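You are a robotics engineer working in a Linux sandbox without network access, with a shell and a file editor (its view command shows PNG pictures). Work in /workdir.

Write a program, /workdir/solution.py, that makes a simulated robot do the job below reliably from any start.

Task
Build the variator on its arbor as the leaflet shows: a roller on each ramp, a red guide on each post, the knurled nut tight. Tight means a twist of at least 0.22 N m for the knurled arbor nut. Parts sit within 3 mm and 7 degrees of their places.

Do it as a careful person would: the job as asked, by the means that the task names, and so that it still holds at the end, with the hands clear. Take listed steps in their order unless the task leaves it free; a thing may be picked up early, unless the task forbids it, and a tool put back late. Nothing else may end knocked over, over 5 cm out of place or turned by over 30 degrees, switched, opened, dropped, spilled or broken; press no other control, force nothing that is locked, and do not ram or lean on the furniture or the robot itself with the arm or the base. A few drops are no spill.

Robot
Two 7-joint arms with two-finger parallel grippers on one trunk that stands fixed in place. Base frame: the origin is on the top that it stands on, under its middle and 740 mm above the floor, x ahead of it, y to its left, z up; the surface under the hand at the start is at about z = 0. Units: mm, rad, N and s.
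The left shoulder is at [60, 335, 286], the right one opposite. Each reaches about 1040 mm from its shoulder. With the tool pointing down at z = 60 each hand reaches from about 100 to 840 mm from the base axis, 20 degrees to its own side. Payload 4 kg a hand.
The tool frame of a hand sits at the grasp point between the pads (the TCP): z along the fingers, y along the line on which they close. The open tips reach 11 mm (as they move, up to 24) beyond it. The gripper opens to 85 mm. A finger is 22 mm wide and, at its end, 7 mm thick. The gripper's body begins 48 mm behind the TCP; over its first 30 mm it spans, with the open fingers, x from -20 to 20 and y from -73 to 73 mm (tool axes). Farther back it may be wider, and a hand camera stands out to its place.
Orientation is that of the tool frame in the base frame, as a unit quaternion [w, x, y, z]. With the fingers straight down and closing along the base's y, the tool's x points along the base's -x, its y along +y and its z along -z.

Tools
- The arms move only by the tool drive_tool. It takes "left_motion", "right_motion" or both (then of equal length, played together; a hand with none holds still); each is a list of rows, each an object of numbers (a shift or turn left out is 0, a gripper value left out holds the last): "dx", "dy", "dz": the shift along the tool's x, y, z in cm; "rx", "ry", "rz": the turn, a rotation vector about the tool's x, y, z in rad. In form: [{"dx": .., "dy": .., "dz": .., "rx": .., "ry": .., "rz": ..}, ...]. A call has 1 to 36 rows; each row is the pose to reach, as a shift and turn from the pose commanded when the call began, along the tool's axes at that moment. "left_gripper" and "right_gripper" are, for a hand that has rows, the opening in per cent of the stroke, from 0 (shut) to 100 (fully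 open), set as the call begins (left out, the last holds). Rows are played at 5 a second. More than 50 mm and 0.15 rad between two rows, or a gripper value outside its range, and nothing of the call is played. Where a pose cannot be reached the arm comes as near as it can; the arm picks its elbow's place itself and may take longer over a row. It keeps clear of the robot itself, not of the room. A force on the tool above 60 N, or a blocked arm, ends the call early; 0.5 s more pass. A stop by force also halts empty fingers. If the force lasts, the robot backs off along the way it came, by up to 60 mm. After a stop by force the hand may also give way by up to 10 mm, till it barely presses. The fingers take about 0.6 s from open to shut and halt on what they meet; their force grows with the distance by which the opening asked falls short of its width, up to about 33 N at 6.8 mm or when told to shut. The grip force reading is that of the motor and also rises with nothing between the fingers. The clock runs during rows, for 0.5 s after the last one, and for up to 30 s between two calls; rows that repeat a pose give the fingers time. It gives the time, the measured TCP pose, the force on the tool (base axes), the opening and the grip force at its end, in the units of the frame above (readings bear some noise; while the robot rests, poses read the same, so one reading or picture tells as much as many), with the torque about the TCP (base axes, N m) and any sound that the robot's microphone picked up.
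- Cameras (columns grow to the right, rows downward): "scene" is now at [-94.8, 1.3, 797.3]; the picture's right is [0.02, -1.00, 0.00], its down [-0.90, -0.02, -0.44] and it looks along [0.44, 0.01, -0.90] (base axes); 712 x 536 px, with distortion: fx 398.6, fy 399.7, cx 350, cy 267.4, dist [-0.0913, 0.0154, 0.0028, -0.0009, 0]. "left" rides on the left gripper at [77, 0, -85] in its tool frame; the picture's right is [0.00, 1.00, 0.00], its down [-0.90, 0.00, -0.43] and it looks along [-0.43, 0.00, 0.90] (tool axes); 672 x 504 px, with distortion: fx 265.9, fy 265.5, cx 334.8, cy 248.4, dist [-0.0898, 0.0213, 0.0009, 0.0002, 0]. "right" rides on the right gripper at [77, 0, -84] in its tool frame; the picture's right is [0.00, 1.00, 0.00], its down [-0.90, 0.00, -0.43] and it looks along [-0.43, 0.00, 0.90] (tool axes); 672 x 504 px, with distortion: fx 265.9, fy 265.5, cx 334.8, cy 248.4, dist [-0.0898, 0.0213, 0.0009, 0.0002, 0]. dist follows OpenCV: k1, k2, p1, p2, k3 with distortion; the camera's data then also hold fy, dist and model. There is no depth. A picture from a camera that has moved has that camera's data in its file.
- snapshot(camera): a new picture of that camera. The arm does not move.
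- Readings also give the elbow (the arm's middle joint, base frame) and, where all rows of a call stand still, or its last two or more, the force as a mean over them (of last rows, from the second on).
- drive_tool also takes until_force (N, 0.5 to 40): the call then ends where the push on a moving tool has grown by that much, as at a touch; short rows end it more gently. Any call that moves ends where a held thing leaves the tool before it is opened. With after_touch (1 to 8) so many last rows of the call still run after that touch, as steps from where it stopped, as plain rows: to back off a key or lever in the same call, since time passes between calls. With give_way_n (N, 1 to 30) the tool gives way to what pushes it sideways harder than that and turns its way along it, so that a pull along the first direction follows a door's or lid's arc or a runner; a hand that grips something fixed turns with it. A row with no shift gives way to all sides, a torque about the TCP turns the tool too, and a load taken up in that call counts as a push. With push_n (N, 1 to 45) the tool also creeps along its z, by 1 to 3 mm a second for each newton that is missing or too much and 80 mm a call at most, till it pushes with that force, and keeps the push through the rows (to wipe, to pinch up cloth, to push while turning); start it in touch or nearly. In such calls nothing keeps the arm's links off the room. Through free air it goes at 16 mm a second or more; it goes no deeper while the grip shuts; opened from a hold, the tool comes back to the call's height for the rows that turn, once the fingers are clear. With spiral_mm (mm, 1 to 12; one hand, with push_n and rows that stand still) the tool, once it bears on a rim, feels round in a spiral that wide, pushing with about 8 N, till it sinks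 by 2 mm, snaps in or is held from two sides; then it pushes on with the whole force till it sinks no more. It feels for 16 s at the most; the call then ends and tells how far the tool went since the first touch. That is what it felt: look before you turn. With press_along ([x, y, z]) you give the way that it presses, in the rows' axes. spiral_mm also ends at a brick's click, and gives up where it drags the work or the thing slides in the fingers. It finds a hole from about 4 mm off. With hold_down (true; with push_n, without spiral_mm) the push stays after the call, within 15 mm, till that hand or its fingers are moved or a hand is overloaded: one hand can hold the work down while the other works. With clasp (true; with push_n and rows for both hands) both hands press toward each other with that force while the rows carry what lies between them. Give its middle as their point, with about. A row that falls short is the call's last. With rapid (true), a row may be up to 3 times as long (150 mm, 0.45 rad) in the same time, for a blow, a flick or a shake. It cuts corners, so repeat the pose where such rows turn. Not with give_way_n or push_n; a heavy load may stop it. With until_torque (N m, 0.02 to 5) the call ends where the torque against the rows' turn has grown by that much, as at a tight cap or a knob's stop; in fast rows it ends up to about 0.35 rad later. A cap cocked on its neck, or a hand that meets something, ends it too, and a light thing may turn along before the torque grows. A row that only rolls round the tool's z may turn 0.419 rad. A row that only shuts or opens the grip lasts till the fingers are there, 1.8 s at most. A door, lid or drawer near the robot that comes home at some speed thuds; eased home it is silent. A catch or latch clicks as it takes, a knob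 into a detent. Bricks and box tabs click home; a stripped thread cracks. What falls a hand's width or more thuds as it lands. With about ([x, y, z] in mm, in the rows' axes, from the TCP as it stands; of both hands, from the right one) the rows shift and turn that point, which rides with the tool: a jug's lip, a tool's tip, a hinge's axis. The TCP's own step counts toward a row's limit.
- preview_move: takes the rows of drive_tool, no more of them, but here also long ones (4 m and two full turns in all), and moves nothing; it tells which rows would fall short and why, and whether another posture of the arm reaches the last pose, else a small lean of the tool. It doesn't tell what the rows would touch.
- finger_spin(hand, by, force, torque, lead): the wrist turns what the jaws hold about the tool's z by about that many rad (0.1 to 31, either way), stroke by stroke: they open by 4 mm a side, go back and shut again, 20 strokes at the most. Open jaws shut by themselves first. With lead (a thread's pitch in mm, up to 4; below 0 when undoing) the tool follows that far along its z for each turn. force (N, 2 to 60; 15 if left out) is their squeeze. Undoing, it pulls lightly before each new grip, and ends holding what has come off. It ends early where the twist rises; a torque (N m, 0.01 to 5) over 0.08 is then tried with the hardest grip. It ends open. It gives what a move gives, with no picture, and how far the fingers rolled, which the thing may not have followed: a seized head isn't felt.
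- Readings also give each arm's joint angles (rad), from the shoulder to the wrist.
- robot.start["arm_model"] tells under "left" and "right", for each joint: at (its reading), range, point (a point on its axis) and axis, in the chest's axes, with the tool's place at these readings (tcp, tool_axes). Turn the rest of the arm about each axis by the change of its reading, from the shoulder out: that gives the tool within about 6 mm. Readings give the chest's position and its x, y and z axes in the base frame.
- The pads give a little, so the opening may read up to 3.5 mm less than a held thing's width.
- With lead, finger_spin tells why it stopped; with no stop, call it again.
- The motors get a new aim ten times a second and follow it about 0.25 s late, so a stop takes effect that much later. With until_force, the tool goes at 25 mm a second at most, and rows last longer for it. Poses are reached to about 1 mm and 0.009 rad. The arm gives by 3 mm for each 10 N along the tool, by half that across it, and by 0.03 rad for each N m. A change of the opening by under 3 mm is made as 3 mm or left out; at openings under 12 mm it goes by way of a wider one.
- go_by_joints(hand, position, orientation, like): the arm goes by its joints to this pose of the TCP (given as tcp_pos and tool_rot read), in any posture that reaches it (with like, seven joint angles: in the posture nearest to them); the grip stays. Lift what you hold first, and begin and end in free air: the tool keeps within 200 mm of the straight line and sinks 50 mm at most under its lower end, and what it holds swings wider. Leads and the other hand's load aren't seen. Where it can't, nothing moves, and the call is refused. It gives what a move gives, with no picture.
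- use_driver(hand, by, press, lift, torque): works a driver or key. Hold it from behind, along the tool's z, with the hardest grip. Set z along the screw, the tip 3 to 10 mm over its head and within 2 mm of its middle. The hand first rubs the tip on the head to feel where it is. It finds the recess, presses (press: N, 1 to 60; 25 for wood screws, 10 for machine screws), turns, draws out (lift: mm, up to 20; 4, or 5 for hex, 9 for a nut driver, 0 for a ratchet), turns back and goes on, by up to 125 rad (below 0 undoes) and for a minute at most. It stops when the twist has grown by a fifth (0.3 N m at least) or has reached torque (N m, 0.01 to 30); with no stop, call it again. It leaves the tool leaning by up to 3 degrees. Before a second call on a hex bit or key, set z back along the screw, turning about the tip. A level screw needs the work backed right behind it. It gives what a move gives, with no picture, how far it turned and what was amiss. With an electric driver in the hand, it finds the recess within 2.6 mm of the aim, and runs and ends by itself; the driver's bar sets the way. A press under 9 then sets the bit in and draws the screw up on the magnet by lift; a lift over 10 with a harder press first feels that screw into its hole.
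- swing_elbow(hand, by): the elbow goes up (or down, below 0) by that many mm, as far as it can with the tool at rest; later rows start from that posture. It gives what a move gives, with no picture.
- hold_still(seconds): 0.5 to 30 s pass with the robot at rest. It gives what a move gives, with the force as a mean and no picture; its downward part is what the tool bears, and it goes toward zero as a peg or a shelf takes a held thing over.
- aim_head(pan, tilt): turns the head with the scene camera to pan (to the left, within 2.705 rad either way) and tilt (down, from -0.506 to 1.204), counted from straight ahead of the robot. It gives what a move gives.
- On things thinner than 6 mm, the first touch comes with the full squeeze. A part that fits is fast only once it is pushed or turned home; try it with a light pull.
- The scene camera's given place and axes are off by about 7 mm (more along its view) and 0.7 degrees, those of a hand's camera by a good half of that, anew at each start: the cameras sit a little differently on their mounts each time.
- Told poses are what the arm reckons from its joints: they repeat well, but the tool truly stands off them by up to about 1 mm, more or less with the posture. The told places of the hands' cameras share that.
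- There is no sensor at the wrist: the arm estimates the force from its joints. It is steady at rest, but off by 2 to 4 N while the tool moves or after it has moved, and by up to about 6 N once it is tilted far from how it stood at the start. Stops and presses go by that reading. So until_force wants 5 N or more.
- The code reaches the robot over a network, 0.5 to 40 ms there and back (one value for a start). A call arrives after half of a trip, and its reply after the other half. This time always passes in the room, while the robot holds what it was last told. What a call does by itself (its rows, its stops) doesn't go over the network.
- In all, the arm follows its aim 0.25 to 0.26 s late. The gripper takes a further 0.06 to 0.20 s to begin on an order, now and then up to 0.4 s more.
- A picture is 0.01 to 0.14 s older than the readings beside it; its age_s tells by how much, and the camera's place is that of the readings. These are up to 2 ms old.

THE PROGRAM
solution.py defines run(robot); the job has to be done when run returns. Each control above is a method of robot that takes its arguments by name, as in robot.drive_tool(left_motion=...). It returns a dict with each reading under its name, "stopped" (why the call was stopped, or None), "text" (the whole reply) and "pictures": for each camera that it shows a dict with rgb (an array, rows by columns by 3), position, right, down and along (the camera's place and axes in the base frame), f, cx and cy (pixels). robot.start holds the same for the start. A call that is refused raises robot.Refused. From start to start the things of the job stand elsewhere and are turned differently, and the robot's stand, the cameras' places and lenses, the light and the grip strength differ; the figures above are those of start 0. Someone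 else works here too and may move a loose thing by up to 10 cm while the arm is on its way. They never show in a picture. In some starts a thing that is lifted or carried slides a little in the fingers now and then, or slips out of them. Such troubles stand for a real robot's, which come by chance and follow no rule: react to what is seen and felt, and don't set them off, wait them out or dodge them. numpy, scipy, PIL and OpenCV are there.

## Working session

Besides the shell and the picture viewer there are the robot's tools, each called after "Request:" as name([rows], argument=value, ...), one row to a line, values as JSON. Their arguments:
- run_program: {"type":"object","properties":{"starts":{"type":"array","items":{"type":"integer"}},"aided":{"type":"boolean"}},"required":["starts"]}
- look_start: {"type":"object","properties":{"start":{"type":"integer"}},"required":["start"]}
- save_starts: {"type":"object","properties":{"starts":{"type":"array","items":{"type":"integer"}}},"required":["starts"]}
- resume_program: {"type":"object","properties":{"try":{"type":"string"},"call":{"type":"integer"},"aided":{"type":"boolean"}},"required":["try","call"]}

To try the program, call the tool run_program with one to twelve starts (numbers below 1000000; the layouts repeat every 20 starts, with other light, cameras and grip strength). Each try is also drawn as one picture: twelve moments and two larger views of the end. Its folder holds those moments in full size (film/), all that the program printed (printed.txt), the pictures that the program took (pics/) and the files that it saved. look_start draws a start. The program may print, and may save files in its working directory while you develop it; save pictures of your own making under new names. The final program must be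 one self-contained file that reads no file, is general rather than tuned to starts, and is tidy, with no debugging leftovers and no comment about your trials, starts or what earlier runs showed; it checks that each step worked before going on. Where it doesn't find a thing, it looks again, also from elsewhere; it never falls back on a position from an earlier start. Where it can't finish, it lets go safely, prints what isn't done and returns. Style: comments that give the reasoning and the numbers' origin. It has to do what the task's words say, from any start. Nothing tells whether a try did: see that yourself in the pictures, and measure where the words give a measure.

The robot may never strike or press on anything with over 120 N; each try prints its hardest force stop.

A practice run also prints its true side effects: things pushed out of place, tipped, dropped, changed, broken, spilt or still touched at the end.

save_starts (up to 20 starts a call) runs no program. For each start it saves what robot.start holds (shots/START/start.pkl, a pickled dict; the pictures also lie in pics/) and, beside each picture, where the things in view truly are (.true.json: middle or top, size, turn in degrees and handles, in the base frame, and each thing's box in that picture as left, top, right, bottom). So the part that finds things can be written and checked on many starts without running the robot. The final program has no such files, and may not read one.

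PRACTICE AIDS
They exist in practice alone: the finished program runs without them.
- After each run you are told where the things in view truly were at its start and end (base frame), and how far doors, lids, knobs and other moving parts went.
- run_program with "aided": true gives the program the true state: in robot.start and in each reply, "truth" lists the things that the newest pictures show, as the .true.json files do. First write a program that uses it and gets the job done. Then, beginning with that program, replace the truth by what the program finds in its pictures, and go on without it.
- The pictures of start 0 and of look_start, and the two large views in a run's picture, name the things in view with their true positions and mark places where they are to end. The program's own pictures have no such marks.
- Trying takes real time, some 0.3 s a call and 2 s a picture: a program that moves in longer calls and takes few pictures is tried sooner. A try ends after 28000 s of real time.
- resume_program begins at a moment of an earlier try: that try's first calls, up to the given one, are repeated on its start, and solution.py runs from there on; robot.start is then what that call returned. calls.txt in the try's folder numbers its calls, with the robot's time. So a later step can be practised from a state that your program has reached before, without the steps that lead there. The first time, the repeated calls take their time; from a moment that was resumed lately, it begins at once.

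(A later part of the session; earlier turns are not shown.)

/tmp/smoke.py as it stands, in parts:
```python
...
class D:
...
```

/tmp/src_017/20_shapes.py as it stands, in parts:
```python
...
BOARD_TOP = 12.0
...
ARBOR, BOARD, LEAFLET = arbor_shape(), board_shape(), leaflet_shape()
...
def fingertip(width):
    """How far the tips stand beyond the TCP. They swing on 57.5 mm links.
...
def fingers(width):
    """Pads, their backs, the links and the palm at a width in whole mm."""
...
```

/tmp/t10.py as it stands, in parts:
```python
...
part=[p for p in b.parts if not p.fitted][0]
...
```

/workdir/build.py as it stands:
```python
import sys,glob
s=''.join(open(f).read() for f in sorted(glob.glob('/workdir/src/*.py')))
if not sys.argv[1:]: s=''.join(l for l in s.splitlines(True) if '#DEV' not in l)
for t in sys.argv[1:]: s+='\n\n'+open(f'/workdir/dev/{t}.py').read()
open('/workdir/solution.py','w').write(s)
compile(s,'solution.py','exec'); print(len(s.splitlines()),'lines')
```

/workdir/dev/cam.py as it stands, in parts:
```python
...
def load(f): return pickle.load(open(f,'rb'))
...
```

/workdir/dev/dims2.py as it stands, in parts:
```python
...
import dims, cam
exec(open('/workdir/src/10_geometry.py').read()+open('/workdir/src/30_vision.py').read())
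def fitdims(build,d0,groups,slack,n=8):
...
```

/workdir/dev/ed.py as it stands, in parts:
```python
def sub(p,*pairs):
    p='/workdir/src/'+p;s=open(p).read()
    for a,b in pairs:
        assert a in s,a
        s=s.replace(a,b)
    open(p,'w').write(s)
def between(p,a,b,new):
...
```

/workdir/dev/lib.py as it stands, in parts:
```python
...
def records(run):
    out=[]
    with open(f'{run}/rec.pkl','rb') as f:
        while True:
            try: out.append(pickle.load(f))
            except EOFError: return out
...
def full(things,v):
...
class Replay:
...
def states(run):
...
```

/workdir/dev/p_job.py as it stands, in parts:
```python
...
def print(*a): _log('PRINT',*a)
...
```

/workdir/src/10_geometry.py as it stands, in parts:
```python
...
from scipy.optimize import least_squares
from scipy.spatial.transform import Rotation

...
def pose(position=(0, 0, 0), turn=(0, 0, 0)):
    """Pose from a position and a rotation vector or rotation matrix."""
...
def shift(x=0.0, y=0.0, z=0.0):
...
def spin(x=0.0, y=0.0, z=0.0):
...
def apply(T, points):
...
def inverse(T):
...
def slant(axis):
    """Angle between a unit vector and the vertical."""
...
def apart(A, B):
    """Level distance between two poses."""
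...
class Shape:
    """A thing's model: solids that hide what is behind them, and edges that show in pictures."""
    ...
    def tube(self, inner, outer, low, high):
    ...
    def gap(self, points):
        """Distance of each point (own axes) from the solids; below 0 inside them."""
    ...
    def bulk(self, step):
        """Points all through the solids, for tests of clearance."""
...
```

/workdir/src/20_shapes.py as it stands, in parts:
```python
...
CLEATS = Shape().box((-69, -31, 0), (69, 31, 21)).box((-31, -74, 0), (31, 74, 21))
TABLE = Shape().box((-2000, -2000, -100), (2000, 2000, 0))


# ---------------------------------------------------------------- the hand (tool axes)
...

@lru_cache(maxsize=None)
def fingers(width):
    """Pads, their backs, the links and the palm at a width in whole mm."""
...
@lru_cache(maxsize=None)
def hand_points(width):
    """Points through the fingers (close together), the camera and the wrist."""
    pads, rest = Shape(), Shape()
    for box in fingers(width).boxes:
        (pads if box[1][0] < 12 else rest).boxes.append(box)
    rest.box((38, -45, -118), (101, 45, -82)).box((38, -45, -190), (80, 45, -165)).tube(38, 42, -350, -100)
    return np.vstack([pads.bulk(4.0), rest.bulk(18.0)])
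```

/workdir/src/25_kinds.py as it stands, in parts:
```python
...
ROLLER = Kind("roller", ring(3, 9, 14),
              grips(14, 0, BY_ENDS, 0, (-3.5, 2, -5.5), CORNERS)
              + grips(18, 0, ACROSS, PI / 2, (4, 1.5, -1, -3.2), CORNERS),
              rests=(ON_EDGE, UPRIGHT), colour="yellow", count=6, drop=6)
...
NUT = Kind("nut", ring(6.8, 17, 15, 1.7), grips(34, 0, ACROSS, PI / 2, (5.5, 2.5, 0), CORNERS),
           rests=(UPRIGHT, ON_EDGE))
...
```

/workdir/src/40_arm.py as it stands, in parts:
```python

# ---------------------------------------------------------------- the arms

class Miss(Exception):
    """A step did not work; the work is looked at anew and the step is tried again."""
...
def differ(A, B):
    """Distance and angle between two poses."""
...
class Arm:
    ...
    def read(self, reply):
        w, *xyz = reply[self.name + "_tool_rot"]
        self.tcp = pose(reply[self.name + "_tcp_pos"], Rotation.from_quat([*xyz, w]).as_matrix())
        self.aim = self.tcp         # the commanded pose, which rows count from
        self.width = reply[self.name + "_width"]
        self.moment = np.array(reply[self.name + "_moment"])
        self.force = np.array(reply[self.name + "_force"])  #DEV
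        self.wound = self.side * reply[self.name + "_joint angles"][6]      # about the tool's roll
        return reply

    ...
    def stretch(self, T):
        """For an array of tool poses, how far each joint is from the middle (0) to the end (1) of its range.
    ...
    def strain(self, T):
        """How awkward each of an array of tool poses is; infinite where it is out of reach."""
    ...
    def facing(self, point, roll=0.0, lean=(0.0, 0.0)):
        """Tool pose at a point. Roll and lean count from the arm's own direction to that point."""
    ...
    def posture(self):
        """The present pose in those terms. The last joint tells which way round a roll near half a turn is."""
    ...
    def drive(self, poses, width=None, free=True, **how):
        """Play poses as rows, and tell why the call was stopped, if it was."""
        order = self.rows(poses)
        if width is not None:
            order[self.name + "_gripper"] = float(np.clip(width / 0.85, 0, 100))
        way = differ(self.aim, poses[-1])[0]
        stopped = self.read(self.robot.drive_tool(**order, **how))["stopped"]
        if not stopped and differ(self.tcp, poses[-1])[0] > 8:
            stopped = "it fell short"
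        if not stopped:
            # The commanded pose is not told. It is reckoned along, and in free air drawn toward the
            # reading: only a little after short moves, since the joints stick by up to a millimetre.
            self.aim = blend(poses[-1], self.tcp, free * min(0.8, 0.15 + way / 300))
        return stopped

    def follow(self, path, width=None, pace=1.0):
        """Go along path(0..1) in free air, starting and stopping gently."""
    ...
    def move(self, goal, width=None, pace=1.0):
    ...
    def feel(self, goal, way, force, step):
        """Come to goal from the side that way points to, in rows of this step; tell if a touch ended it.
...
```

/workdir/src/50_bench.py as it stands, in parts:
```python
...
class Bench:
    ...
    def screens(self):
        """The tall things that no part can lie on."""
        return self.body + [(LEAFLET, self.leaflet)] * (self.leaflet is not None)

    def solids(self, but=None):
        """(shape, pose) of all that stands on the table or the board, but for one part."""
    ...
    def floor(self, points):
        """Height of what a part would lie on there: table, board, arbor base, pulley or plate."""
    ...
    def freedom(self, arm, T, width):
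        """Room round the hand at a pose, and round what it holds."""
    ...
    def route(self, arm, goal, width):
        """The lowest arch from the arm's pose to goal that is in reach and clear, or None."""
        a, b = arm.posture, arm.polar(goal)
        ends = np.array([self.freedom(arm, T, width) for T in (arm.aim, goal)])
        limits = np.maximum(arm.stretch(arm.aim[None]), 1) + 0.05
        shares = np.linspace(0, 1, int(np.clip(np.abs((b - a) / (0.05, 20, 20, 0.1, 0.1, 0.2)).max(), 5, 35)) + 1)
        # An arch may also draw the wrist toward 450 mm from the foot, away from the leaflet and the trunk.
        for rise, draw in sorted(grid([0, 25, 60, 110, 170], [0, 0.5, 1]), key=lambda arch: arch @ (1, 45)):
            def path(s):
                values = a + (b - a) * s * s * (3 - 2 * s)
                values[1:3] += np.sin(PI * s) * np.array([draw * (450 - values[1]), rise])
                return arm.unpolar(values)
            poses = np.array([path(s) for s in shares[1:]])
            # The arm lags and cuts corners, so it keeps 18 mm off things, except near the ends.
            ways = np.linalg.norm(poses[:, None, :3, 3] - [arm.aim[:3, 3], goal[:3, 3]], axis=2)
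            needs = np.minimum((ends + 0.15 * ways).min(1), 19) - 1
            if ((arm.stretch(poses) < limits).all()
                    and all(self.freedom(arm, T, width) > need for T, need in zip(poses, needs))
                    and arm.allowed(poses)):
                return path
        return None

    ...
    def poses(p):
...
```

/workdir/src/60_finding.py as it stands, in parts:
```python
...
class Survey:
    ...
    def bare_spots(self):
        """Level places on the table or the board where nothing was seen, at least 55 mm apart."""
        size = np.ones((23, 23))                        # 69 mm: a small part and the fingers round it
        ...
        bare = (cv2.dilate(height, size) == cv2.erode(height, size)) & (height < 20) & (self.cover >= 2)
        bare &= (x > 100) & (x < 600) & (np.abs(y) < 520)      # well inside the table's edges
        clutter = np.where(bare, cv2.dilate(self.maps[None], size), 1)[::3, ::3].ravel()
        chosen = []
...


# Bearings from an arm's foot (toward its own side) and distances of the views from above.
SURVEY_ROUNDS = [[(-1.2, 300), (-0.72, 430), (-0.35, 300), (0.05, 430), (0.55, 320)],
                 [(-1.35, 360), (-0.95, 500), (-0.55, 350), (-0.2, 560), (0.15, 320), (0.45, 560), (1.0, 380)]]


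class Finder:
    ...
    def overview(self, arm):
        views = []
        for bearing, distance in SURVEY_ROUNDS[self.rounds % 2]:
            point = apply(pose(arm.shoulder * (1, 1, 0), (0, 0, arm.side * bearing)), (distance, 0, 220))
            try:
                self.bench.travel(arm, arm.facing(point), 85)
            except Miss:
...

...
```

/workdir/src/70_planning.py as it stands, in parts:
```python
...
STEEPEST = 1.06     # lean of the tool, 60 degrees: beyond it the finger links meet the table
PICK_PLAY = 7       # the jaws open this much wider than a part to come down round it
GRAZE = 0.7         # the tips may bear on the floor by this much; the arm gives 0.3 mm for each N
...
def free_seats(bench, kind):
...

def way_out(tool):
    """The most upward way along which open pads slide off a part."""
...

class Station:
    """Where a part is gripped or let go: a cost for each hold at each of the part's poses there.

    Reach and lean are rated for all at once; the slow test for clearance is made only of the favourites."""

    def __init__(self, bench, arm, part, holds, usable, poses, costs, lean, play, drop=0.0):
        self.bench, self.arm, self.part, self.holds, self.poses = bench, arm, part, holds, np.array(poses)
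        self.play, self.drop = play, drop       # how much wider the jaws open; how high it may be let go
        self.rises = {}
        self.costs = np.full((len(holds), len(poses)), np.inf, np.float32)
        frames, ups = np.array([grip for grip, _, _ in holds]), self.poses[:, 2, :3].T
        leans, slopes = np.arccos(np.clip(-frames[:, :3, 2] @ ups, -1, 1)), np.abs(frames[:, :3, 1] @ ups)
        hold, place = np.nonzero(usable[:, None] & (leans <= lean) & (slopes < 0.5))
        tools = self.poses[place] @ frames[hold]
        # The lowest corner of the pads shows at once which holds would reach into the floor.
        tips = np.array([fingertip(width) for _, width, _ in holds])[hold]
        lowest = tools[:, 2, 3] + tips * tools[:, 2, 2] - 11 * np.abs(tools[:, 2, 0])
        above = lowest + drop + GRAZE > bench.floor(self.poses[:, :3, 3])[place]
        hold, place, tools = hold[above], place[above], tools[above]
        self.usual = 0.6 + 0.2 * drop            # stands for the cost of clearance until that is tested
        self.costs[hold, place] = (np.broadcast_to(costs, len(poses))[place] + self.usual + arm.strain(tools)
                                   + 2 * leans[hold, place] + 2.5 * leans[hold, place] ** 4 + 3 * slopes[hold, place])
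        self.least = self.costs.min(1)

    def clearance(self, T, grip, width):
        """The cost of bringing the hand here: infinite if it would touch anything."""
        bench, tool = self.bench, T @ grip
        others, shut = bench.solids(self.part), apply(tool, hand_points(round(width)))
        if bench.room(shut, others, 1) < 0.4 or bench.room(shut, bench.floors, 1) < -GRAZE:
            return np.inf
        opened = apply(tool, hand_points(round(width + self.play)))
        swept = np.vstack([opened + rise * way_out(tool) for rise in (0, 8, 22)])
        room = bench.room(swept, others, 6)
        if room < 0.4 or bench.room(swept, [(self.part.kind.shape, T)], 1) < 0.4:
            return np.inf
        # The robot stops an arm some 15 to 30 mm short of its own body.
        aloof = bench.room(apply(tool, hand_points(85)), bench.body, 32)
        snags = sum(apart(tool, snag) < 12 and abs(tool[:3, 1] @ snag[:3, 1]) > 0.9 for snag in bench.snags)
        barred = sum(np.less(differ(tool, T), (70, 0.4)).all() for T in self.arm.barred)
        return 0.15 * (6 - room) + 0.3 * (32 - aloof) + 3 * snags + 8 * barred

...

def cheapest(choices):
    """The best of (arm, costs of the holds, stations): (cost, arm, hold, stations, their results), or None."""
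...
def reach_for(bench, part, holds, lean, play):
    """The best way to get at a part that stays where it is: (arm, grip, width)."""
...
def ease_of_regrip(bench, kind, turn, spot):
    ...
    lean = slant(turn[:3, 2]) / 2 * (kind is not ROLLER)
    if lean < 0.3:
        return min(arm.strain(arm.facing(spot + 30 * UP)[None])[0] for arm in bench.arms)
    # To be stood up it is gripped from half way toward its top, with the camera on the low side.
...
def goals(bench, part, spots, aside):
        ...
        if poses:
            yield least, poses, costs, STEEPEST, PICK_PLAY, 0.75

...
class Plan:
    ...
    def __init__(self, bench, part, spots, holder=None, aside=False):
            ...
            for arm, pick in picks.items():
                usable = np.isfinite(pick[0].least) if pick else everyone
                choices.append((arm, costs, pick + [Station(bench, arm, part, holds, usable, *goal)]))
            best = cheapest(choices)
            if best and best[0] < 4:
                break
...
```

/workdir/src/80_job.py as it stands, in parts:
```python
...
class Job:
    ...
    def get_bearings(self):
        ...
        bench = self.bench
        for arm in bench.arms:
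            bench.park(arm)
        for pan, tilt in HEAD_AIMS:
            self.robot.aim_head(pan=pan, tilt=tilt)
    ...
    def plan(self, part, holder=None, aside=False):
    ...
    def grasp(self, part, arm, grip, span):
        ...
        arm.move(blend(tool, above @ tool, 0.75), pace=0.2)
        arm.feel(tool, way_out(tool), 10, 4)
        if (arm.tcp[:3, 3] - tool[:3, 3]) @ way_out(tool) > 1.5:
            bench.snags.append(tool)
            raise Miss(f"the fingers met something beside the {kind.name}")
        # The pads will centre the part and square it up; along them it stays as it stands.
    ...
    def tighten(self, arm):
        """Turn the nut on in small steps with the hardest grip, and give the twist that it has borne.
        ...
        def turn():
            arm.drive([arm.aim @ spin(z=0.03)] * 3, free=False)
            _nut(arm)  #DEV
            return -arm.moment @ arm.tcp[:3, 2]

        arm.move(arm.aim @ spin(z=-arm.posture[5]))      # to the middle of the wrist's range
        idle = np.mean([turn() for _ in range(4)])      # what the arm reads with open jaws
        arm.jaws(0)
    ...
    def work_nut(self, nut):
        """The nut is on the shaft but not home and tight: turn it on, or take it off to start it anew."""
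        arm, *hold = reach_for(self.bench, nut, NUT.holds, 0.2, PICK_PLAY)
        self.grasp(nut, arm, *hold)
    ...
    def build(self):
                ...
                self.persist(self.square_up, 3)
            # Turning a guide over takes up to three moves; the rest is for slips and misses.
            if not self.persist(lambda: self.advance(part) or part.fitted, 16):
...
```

```bash
cd /workdir && cp -r src /tmp/src_before_023 && cat > /tmp/e.py <<'EOF'
exec(open('/workdir/dev/ed.py').read())
# --- shapes: wall, hand samples
sub('20_shapes.py',
('''TABLE = Shape().box((-2000, -2000, -100), (2000, 2000, 0))
''','''TABLE = Shape().box((-2000, -2000, -100), (2000, 2000, 0))
WALL = Shape().box((200, -2000, 0), (400, 2000, 1500))      # behind the leaflet, from where the table ends
'''))
between('20_shapes.py','@lru_cache(maxsize=None)\ndef hand_points','\n\n# ------' if '\n\n# ------' in open('src/20_shapes.py').read().split('def hand_points')[1] else None,
'''# Points through the camera and the wrist. Thin things fit between them, so they need 13 mm of room.
WRIST_POINTS = (Shape().box((38, -45, -118), (101, 45, -82)).box((38, -45, -190), (80, 45, -165))
                .tube(38, 42, -350, -78).bulk(18.0))


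@lru_cache(maxsize=None)
def hand_points(width):
    """Points on the outside of the fingers, closest together on the pads, and those of the wrist."""
    pads, links = Shape(), Shape()
    for box in fingers(width).boxes:
        (pads if box[1][0] < 12 else links).boxes.append(box)
    points = np.vstack([pads.bulk(4.0), links.bulk(9.0)])
    return np.vstack([points[fingers(width).gap(points) > -0.01], WRIST_POINTS])
''')
# --- arm
sub('40_arm.py',
('''        self.force = np.array(reply[self.name + "_force"])  #DEV''','''        self.force = np.array(reply[self.name + "_force"])  #DEV'''),
('''        if not stopped and differ(self.tcp, poses[-1])[0] > 8:''','''        if not stopped and np.greater(differ(self.tcp, poses[-1]), (8, 0.1)).any():'''),
)
# --- bench
sub('50_bench.py',
('''        return self.body + [(LEAFLET, self.leaflet)] * (self.leaflet is not None)''',
 '''        if self.leaflet is None:
            return self.body
        return self.body + [(LEAFLET, self.leaflet), (WALL, pose(self.leaflet[:3, 3], self.board[:3, :3]))]'''),
('''        ends = np.array([self.freedom(arm, T, width) for T in (arm.aim, goal)])
        limits = np.maximum(arm.stretch(arm.aim[None]), 1) + 0.05
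''','''        ends = np.array([self.freedom(arm, arm.aim, width), max(self.freedom(arm, goal, width), 1)])
        # An arm that stands beyond a limit may go on from there, and a wound wrist may unwind.
        limits = np.maximum(arm.stretch(arm.aim[None]), 1) + 0.05
        limits[3] += abs(a[5]) > 2.4
'''),
)
# --- finding
sub('60_finding.py',
('''# Bearings from an arm's foot (toward its own side) and distances of the views from above.
SURVEY_ROUNDS = [[(-1.2, 300), (-0.72, 430), (-0.35, 300), (0.05, 430), (0.55, 320)],
                 [(-1.35, 360), (-0.95, 500), (-0.55, 350), (-0.2, 560), (0.15, 320), (0.45, 560), (1.0, 380)]]
''','''# The views from above: bearing from an arm's foot (toward its own side), distance, and lean of the tool.
# The camera looks back toward the robot; leaning makes it look straight down, and so farther out.
SURVEY_ROUNDS = [[(-1.2, 300, 0), (-0.72, 430, 0), (-0.35, 300, 0), (0.05, 430, 0), (0.55, 320, 0)],
                 [(-1.35, 360, 0), (-0.95, 500, -0.3), (-0.55, 350, 0), (-0.25, 470, -0.4), (0.15, 320, 0),
                  (0.35, 480, -0.4), (1.0, 380, 0)]]
'''),
('''        for bearing, distance in SURVEY_ROUNDS''','''        for bearing, distance, lean in SURVEY_ROUNDS'''),
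('''arm.facing(point), 85)''','''arm.facing(point, lean=(0, lean)), 85)'''),
('''        bare &= (x > 100) & (x < 600) & (np.abs(y) < 520)      # well inside the table's edges
''','''        # Well inside the table's edges, also if someone should shift the part from there.
        bare &= (x > 100) & (x < self.bench.leaflet[0, 3]) & (np.abs(y) < 520)
'''),
)
# --- planning
between('70_planning.py','class Station:','def cheapest','''class Station:
    """Where a part is gripped or let go: for each hold, the costs of the part's likeliest poses there.

    Reach and lean are rated for all at once; the slow test for clearance is made only of the favourites."""

    CHOICE = 48         # poses that are kept for each hold

    def __init__(self, bench, arm, part, holds, usable, poses, costs, lean, play, drop=0.0):
        self.bench, self.arm, self.part, self.holds, self.poses = bench, arm, part, holds, np.array(poses)
        self.play, self.drop = play, drop       # how much wider the jaws open; how high it may be let go
        self.usual = 0.6 + 0.2 * drop           # stands for the cost of clearance until that is tested
        self.rises = {}
        self.places = np.zeros((len(holds), self.CHOICE), int)
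        self.costs = np.full(self.places.shape, np.inf)
        floors, ups = bench.floor(self.poses[:, :3, 3]), self.poses[:, 2, :3]
        for hold in np.flatnonzero(usable):
            grip, width, _ = holds[hold]
            leans, slopes = slant(-(ups @ grip[:3, :3])), np.abs(ups @ grip[:3, 1])
            # The lowest corner of the pads shows at once which holds would reach into the floor.
            lowest = self.poses[:, 2] @ apply(grip, (0, 0, fingertip(width))).tolist().__add__([1]) - 11 * np.abs(ups @ grip[:3, 0])
            places = np.flatnonzero((leans <= lean) & (slopes < 0.5) & (lowest + drop + GRAZE > floors))
            if len(places):
                rated = (costs + 2 * leans + 2.5 * leans ** 4 + 3 * slopes)[places] + arm.strain(self.poses[places] @ grip)
                best = np.argsort(rated)[:self.CHOICE]
                self.places[hold, :len(best)], self.costs[hold, :len(best)] = places[best], rated[best] + self.usual
        self.least = self.costs.min(1)

    def clearance(self, T, grip, width):
        """The cost of bringing the hand here: infinite if it would touch anything."""
        bench, tool = self.bench, T @ grip
        others, shut = bench.solids(self.part), apply(tool, hand_points(round(width)))
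        barred = sum(np.less(differ(tool, S), (70, 0.4)).all() for S in self.arm.barred)
        if (barred > 1 or bench.room(shut, bench.floors, 1) < -GRAZE or bench.room(shut, others, 1) < 0.4
                or bench.room(apply(tool, WRIST_POINTS), others, 13) < 13):
            return np.inf
        opened = apply(tool, hand_points(round(width + self.play)))
        swept = np.vstack([opened + rise * way_out(tool) for rise in (0, 8, 22)])
        # Beside the board the fingers have to pass its edge, which is known to a millimetre or so.
        room = min(bench.room(swept, others, 6), bench.room(swept[swept[:, 2] < BOARD_TOP - 1], bench.floors[1:], 7) - 1)
        if room < 0.4 or bench.room(swept, [(self.part.kind.shape, T)], 1) < 0.4:
            return np.inf
        # The robot stops an arm some 15 to 30 mm short of its own body.
        aloof = bench.room(apply(tool, hand_points(85)), bench.body, 32)
        snags = sum(apart(tool, snag) < 12 and abs(tool[:3, 1] @ snag[:3, 1]) > 0.9 for snag in bench.snags)
        return 0.15 * (6 - room) + 0.3 * (32 - aloof) + 3 * snags + 8 * barred

    def settle(self, hold):
        """Test the favourite for a hold. Gives (the part's pose, its rise) if that was tested before."""
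        which = hold, self.costs[hold].argmin()
        T, (grip, width, _) = self.poses[self.places[which]], self.holds[hold]
        if which in self.rises:
            return T, self.rises[which]
        best = np.inf, 0.0
        for rise in np.arange(self.drop, -0.1, -0.75):
            cost = self.clearance(shift(z=rise) @ T, grip, width) + 0.25 * rise
            if cost >= best[0]:
                break
            best = cost, rise
        self.costs[which] += best[0] - self.usual
        self.rises[which], self.least[hold] = best[1], self.costs[hold].min()
        return None


''')
sub('70_planning.py',
('''self.poses[:, 2] @ apply(grip, (0, 0, fingertip(width))).tolist().__add__([1]) - 11 * np.abs(ups @ grip[:3, 0])''',
 '''self.poses[:, 2] @ grip @ (0, 0, fingertip(width), 1) - 11 * np.abs(ups @ grip[:3, 0])'''),
('''def way_out(tool):''','''def on_axis(grip):
    """Whether a hold has the part's middle on the tool's axis, as it must be for the wrist to spin it."""
    return np.hypot(*inverse(grip)[:2, 3]) < 1.5


def way_out(tool):'''),
('''    if lean < 0.3:
        return min''','''    if not 0.3 < lean < 1.25:       # upright, or upside down and so two moves from it
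        return min'''),
('''            yield least, poses, costs, STEEPEST''','''            yield least, poses, np.array(costs), STEEPEST'''),
('''                usable = np.isfinite(pick[0].least) if pick else everyone
''','''                usable = np.isfinite(pick[0].least) if pick else everyone
                if kind is NUT and least == 0:
                    usable = usable & [on_axis(grip) for grip, _, _ in holds]
'''),
)
# --- job
sub('80_job.py',
('''        arm.feel(tool, way_out(tool), 10, 4)
        if (arm.tcp[:3, 3] - tool[:3, 3]) @ way_out(tool) > 1.5:
            bench.snags.append(tool)
''','''        # Far out, the arm may stay short without any touch; a second approach takes that out.
        for _ in range(2):
            touched = arm.feel(tool, way_out(tool), 10, 4)
            short = (arm.tcp[:3, 3] - tool[:3, 3]) @ way_out(tool) > 1.5
            if touched or not short:
                break
        if short:
            bench.snags.append(tool)
'''),
('''            arm.drive([arm.aim @ spin(z=0.03)] * 3, free=False)
''','''            if arm.drive([arm.aim @ spin(z=0.03)] * 3, free=False) or differ(arm.tcp, start)[0] > 4:
                raise Miss("the hand strayed from the nut")
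'''),
('''        arm.move(arm.aim @ spin(z=-arm.posture[5]))      # to the middle of the wrist's range
''','''        start, roll = arm.aim, arm.posture[5]
        arm.follow(lambda share: start @ spin(z=-share * roll))     # back to the middle of the wrist's range
'''),
('''reach_for(self.bench, nut, NUT.holds, 0.2, PICK_PLAY)''','''reach_for(self.bench, nut, [hold for hold in NUT.holds if on_axis(hold[0])], 0.2, PICK_PLAY)'''),
('''            # Turning a guide over takes''','''            for arm in bench.arms:
                arm.barred.clear()
            # Turning a guide over takes'''),
)
EOF
python /tmp/e.py && tail -20 src/20_shapes.py && python build.py rec p_job && python /tmp/names.py && python /tmp/t10.py | tail -2 && python /tmp/t7.py | tail -12 && python /tmp/t8.py
```

```text
    for side in (np.eye(4), spin(z=PI)):
        shape.box((-11, y, tip - 37.5), (11, y + 7, tip), side)
        shape.box((-7.5, y + 7, tip - 37.5), (7.5, y + 12, tip - 6), side)
        shape.box((-20, y, -100), (20, min(73, y + 45), tip - 36), side)
    return shape


# Points through the camera and the wrist. Thin things fit between them, so they need 13 mm of room.
WRIST_POINTS = (Shape().box((38, -45, -118), (101, 45, -82)).box((38, -45, -190), (80, 45, -165))
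                .tube(38, 42, -350, -78).bulk(18.0))


@lru_cache(maxsize=None)
def hand_points(width):
    """Points on the outside of the fingers, closest together on the pads, and those of the wrist."""
    pads, links = Shape(), Shape()
    for box in fingers(width).boxes:
        (pads if box[1][0] < 12 else links).boxes.append(box)
    points = np.vstack([pads.bulk(4.0), links.bulk(9.0)])
    return np.vstack([points[fingers(width).gap(points) > -0.01], WRIST_POINTS])
2031 lines
unused local r in gap
unused local z in gap
unused local period in yaws
unused local width in grips
unused local height in grips
unused local about in turns
unused local middle in search
unused local pace in follow
unused local robot in __init__
unused local kind in of
unused local but in solids
unused local self in room
unused local least in blobs
unused local middles in blobs
unused local x in find_arbor
unused local y in find_arbor
unused local newcomer in track_stack
unused local points in track_stack
unused local total in __init__
unused local around in sightings
unused local scale in close_ups
unused local around in close_ups
unused local solids in close_ups
unused local midway in seats
unused local taken in free_seats
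unused local opened in clearance
unused local lean in reach_for
unused local costs in reach_for
unused local everyone in reach_for
unused local poses in reach_for
unused local top in pokes
unused local shifts in goals
unused local self in release
unused local self in check_load
unused local pads in check_load
unused local self in lower
unused local self in tighten
unused local key in _near
unused local job in _after
unused local job in _stop
unused globals {'_stop'}
attrs set never read {'match'}
methods never used {'_field', '_clutter', '_smooth', '__init__', '__getattr__', '_colour'}
attrs read never set ['CELL', 'CHOICE', 'aim_head', 'as_matrix', 'as_rotvec', 'cholesky', 'clear', 'drive_tool', 'extend', 'finger_spin', 'flush', 'format_exc', 'from_matrix', 'from_quat', 'get', 'hold_still', 'index', 'inv', 'items', 'join', 'pop', 'preview_move', 'process_time', 'snapshot', 'svd', 'time', 'values', 'x']
long lines 19
7.068084761539772
5.227255344390869 176.388
roller left 3.1 14 True 5.25 catch 2.6 lean 0.00 0.00 [ 4.   -0.   28.68]
roller left 3.1 14 True 5.25 catch 2.6 lean 0.00 0.00 [ 4.   -0.   28.68]
roller left 3.1 14 True 5.25 catch 2.6 lean 0.00 0.00 [ 4.   -0.   28.68]
roller left 3.1 14 True 5.25 catch 2.6 lean 0.00 0.00 [ 4.   -0.   28.68]
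roller left 3.1 14 True 5.25 catch 2.6 lean 0.00 0.00 [ 4.   -0.   28.68]
roller left 3.1 14 True 5.25 catch 2.6 lean 0.00 0.00 [ 4.   -0.   28.68]
ramp plate left 0.7 26 True 0.0 catch 24.0 lean 0.00 0.00 [-0.   -0.   30.51]
guide left 1.5 18 True 0.0 catch 13.0 lean 0.00 0.00 [ 0.   -0.   26.14]
guide left 1.5 18 True 0.0 catch 13.0 lean 0.00 0.00 [ 0.   -0.   26.14]
guide left 1.6 18 True 0.0 catch 13.0 lean 0.00 0.00 [ 0.   -0.   26.14]
washer left 1.3 30 True 0.25 catch 11.8 lean 0.00 0.00 [ 0.   -0.   18.41]
nut left 0.7 34 True 0.0 catch 9.0 lean 0.00 0.00 [ 0.   -0.   18.54]
nut left [360.    90.   131.04] 34 0.024298667907714844
ramp plate left [360.    90.   120.51] 26 0.025751352310180664
poke roller right [368.91 130.   117.94] 0 0.15537214279174805
poke guide left [378.67 115.   143.94] 0 0.10546159744262695
poke spacer right [281.59  90.    48.16] 0 0.26870107650756836
poke washer left [390.43  90.   125.94] 0 0.11066603660583496
  turn 17.2
  pulley [-0.2  -0.05  0.  ] 17.2 -> 17.0 deg 
  ramp plate [-0.19  0.48  0.  ] 17.2 -> 17.2 deg 
```

```bash
cd /workdir && cat > /tmp/e.py <<'EOF'
exec(open('/workdir/dev/ed.py').read())
sub('10_geometry.py',('from scipy.spatial.transform','from scipy.spatial import ConvexHull\nfrom scipy.spatial.transform'))
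sub('20_shapes.py',('''> -0.01], WRIST_POINTS])
''','''> -0.01], WRIST_POINTS])


@lru_cache(maxsize=None)
def hand_corners(width):
    """The few of those points that can be the first to meet a floor."""
    return hand_points(width)[ConvexHull(hand_points(width)).vertices]
'''))
between('70_planning.py','            # The lowest corner of the pads','            if len(places):','''            places = np.flatnonzero((leans <= lean) & (slopes < 0.5))
            lowest = (ups[places] @ apply(grip, hand_corners(width)).T).min(1) + self.poses[places, 2, 3]
            places = places[lowest + drop + GRAZE > floors[places]]
''')
sub('70_planning.py',('''                rated = (costs + 2 * leans + 2.5 * leans ** 4 + 3 * slopes)[places] + arm.strain(self.poses[places] @ grip)
''','''                rated = (costs + 2 * leans + 2.5 * leans ** 4 + 3 * slopes)[places]
                rated += arm.strain(self.poses[places] @ grip)
'''),('CHOICE = 48 ','CHOICE = 60 '))
EOF
python /tmp/e.py; cat > /tmp/reg.py <<'EOF'
# plans every part of every recorded layout
import sys
src=open('/workdir/dev/lib.py').read()
if len(sys.argv)>1 and sys.argv[1]=='old': src=src.replace('/workdir/src/','/tmp/src_before_023/')
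exec(src)
import time,resource
class Rp:
    def __init__(s,run): s.start=pickle.load(open(run+'/rec.pkl','rb'))[2]
seen={}
for run in sorted(glob.glob('/workdir/runs/0[12]*_start*'),reverse=True):
    n=int(run.split('start')[-1])%20
    if n in seen: continue
    try: st=states(run)[0]
    except Exception: continue
    if any(p[1] for p in st['parts']) or any(p[0] is None for p in st['parts']): continue
    seen[n]=run,st
for n,(run,st) in sorted(seen.items()):
    J=Job(Rp(run));b=J.bench
    b.arbor,b.board,b.leaflet,J.spots=st['arbor'],st['board'],st['leaflet'],[s for s in st['spots'] if s[0]<st['leaflet'][0,3]]
    for p,(T,f,_) in zip(b.parts,st['parts']): p.pose=T
    out=[];worst=0
    for p in b.parts:
        t=time.time()
        try: pl=J.plan(p);out.append('%s%.0f%s'%(pl.arm.name[0],pl.cost,'' if pl.seating else '*'));b.active=pl.arm
        except Miss as m: out.append('STUCK')
        worst=max(worst,time.time()-t)
        p.pose=free_seats(b,p.kind)[0]@shift(-1.3*(p.kind is ROLLER));p.fitted=True
    print(n,run[-11:],len(J.spots),' '.join(out),'t %.1f'%worst,'MB %.0f'%(resource.getrusage(0).ru_maxrss/1e3),flush=True)
EOF
(timeout 550 python /tmp/reg.py old > /tmp/old.txt 2>&1 &) ; timeout 550 python /tmp/reg.py > /tmp/new.txt 2>&1; sleep 20; cat /tmp/new.txt; echo; cat /tmp/old.txt
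```

```text
0 /020_start0 40 r2 r0 r1 r3 r3 r3 r3 r3 r3 r0 l17* l1 l1 l1 r1 t 7.4 MB 114
1 /016_start1 42 r2 r0 r1 r3 r3 r3 r3 r3 r3 r0 r4 r1 l2 l1 r6 t 0.8 MB 114
2 /022_start2 41 r2 r10* l1 l3 l2 l3 l3 l3 l3 l0 l1 l1 l1 l1 r9* t 2.0 MB 114
3 /016_start3 47 r2 r0 r0 r3 r3 r3 r3 r3 r3 r0 r1 r1 r1 r1 l8* t 0.8 MB 114
4 /022_start4 46 r2 r11* r1 r3 r3 r3 r3 r3 r3 r0 l28* l1 l1 l1 r1 t 8.6 MB 118
5 /017_start5 47 r2 r1 r1 r3 r3 r3 r3 r3 r3 r0 r19* l2 l3 l1 r2 t 8.8 MB 118
6 /022_start6 44 r2 r0 r1 r3 r3 r3 r3 r3 r3 r0 l20* l2 l1 l1 l8* t 7.9 MB 118
7 /022_start7 36 r2 r0 r0 r3 r3 l3 l3 l3 l3 l0 l13* l1 r15* r1 r2 t 5.4 MB 118
8 /017_start8 43 r2 r1 r1 r3 r3 r3 r3 r3 r3 r0 r1 r1 r1 r1 r1 t 0.6 MB 118
9 /020_start9 34 r2 r17* r0 l3 l3 l3 l3 l3 l3 l0 l1 l1 l1 l1 r12* t 1.8 MB 118
10 022_start10 44 r2 r0 r1 r3 r3 r3 r3 r3 r3 r0 r27* r1 r1 r1 r1 t 7.6 MB 118
11 017_start11 43 r2 r1 r1 r3 r3 r3 r3 r3 r3 r0 r1 r1 l9* l1 r1 t 6.2 MB 118
12 022_start12 31 r2 r2 r0 l3 l3 l3 l3 l3 l3 l0 l30* l19* l1 l1 r7* t 5.8 MB 118
13 022_start13 34 r2 r1 r0 r3 l3 l3 l3 l3 l3 l0 l1 l2 l1 l1 r1 t 0.7 MB 118
14 022_start14 49 r2 r0 l1 l3 l3 l3 l3 l3 l3 l0 l1 l1 l2 l1 r1 t 0.5 MB 118
16 017_start16 45 r2 r0 r0 l3 l2 l3 l3 l2 l3 l0 l12* l2 l1 l1 r1 t 6.6 MB 118
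17 022_start17 42 r2 r0 r1 r3 r3 r3 r3 r3 r3 r0 r1 l2 l1 l1 r6* t 0.8 MB 118
18 022_start18 51 r2 r0 r1 r3 r3 r3 r3 r3 r3 r0 l20* l1 l1 l1 l8* t 8.8 MB 118
19 022_start19 42 r2 r0 r1 r3 r3 r3 r3 r3 r3 r0 l2 l1 l1 l1 r10* t 0.7 MB 118

0 /020_start0 40 r2 r0 r1 r3 r3 r3 r3 r3 r3 r0 l15* l1 l1 l1 r1 t 6.3 MB 196
1 /016_start1 42 r2 r0 r1 r3 r3 r3 r3 r3 r3 r0 r4 r1 l2 l1 r4 t 0.8 MB 196
2 /022_start2 41 r2 r10* l1 l3 l2 l3 l3 l3 l3 l0 l1 l1 l1 l1 r9* t 1.9 MB 196
3 /016_start3 47 r2 r0 r0 r3 r3 r3 r3 r3 r3 r0 r1 r1 r1 r1 l8* t 0.6 MB 196
4 /022_start4 46 r2 r11* r1 r3 r3 r3 r3 r3 r3 r0 l28* l1 l1 l1 r1 t 9.9 MB 249
5 /017_start5 47 r2 r1 r1 r3 r3 r3 r3 r3 r3 r0 r13* l2 l2 l1 r1 t 7.4 MB 249
6 /022_start6 44 r2 r0 r1 r3 r3 r3 r3 r3 r3 r0 l19* l1 l1 l1 l8* t 8.1 MB 249
7 /022_start7 36 r2 r0 r0 r3 r3 l3 l3 l3 l3 l0 l12* l1 r10* r1 r2 t 5.2 MB 249
8 /017_start8 43 r2 r1 r1 r3 r3 r3 r3 r3 r3 r0 r1 r1 r1 r1 r0 t 0.5 MB 249
9 /020_start9 34 r2 r16* r0 l3 l3 l3 l3 l3 l3 l0 l1 l1 l1 l1 r11* t 1.6 MB 249
10 022_start10 44 r2 r0 r1 r3 r3 r3 r3 r3 r3 r0 r27* r1 r1 r1 r1 t 7.7 MB 249
11 017_start11 43 r2 r1 r1 r3 r3 r3 r3 r3 r3 r0 r2 r1 l8* l1 r1 t 6.1 MB 249
12 022_start12 31 r2 r2 r0 l3 l3 l3 l3 l3 l3 l0 r34* r18* r1 r1 r6* t 5.6 MB 249
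13 022_start13 34 r2 r1 r0 r3 l3 l3 l3 l3 l3 l0 l1 l2 l1 l1 r1 t 0.5 MB 249
14 022_start14 49 r2 r0 l1 l3 l3 l3 l3 l3 l3 l0 l1 l1 l1 l1 r1 t 0.4 MB 249
16 017_start16 45 r2 r0 r0 l3 l2 l3 l3 l2 l3 l0 l13* l2 l1 l1 r1 t 6.6 MB 249
17 022_start17 42 r2 r0 r1 r3 r3 r3 r3 r3 r3 r0 r1 l2 l1 l1 r6* t 0.7 MB 249
18 022_start18 51 r2 r0 r1 r3 r3 r3 r3 r3 r3 r0 l19* l1 l1 l1 l8* t 8.7 MB 262
19 022_start19 42 r2 r0 r1 r3 r3 r3 r3 r3 r3 r0 l2 l1 l1 l1 r3 t 0.6 MB 262
```

```bash
cd /workdir && python build.py rec p_job && cat > /tmp/rp.py <<'EOF'
exec(open('/workdir/dev/lib.py').read())
_truth=lambda *a:'';_held=_found=_nut=_after=lambda *a:None;_restore=lambda j:False
_checkpoint=lambda j:print('CHECK',sum(p.fitted for p in j.bench.parts),R.n,flush=True)
_log=lambda *a:None
R=Replay('runs/'+sys.argv[1])
try: run(R)
except End: print('end at',R.n,len(R.R))
EOF
timeout 560 python /tmp/rp.py 022_start14 2>&1 | tail -20
cat > /tmp/t11.py <<'EOF'
# tighten and overview on a kinematic dummy
exec(open('/workdir/dev/lib.py').read())
_nut=lambda *a:None
exec(open('/tmp/smoke.py').read().split('runpy.run_path')[0])
d=D();J=Job(d);b=J.bench;st=states('/workdir/runs/022_start13')[0]
b.arbor,b.board,b.leaflet=st['arbor'],st['board'],st['leaflet'];print(b.arbor[:3,3],b.leaflet[:3,3])
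for arm in b.arms:
    arm.look=lambda arm=arm:(arm.tcp[:3,3].round(),round(float(b.freedom(arm,arm.tcp,85))))
    for r in (0,1):
        J.finder.rounds=r;print(arm.name,J.finder.overview(arm))
print(J.tighten(b.arms[1]))
EOF
python /tmp/t11.py
```

```text
2039 lines
CHECK 0 90
CHECK 1 128
CHECK 2 163
CHECK 3 201
CHECK 4 236
CHECK 5 271
CHECK 6 306
CHECK 7 347
CHECK 8 382
CHECK 9 423
CHECK 10 458
CHECK 11 493
CHECK 12 528
CHECK 13 563
CHECK 14 598
CHECK 15 679
The variator is built and its nut is tight.
[309.6   90.82   0.  ] [459.31  34.73  -2.4 ]
left [(array([169.,  50., 220.]), 30), (array([383.,  46., 220.]), 30), (array([342., 227., 220.]), 30), (array([489., 351., 220.]), 30), (array([333., 497., 220.]), 30)]
left [(array([139., -21., 220.]), 11), (array([351., -77., 220.]), 30), (array([358., 147., 220.]), 30), (array([515., 214., 220.]), 30), (array([376., 378., 220.]), 30), (array([511., 495., 220.]), 30), (array([265., 650., 220.]), 30)]
right [(array([169., -50., 220.]), 30), (array([383., -46., 220.]), 30), (array([ 342., -227.,  220.]), 30), (array([ 489., -351.,  220.]), 30), (array([ 333., -497.,  220.]), 30)]
right [(array([139.,  21., 220.]), 11), (array([351.,  77., 220.]), 30), (array([ 358., -147.,  220.]), 30), (array([ 515., -214.,  220.]), 30), (array([ 376., -378.,  220.]), 30), (array([ 511., -495.,  220.]), 30), (array([ 265., -650.,  220.]), 30)]
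  twist 0.00 idle -0.00 [ 0. -0. -0. -0. -0. -0.  0. -0. -0. -0. -0. -0. -0. -0. -0. -0. -0. -0. -0. -0. -0. -0. -0. -0. -0. -0. -0. -0. -0. -0. -0. -0. -0. -0. -0. -0. -0. -0. -0. -0. -0.]
0.0
```

```bash
cd /workdir && sed -i 's/\[(-1.35, 360, 0), /[(-1.3, 390, 0), /' src/60_finding.py && python build.py rec p_job
```

```text
2039 lines
```

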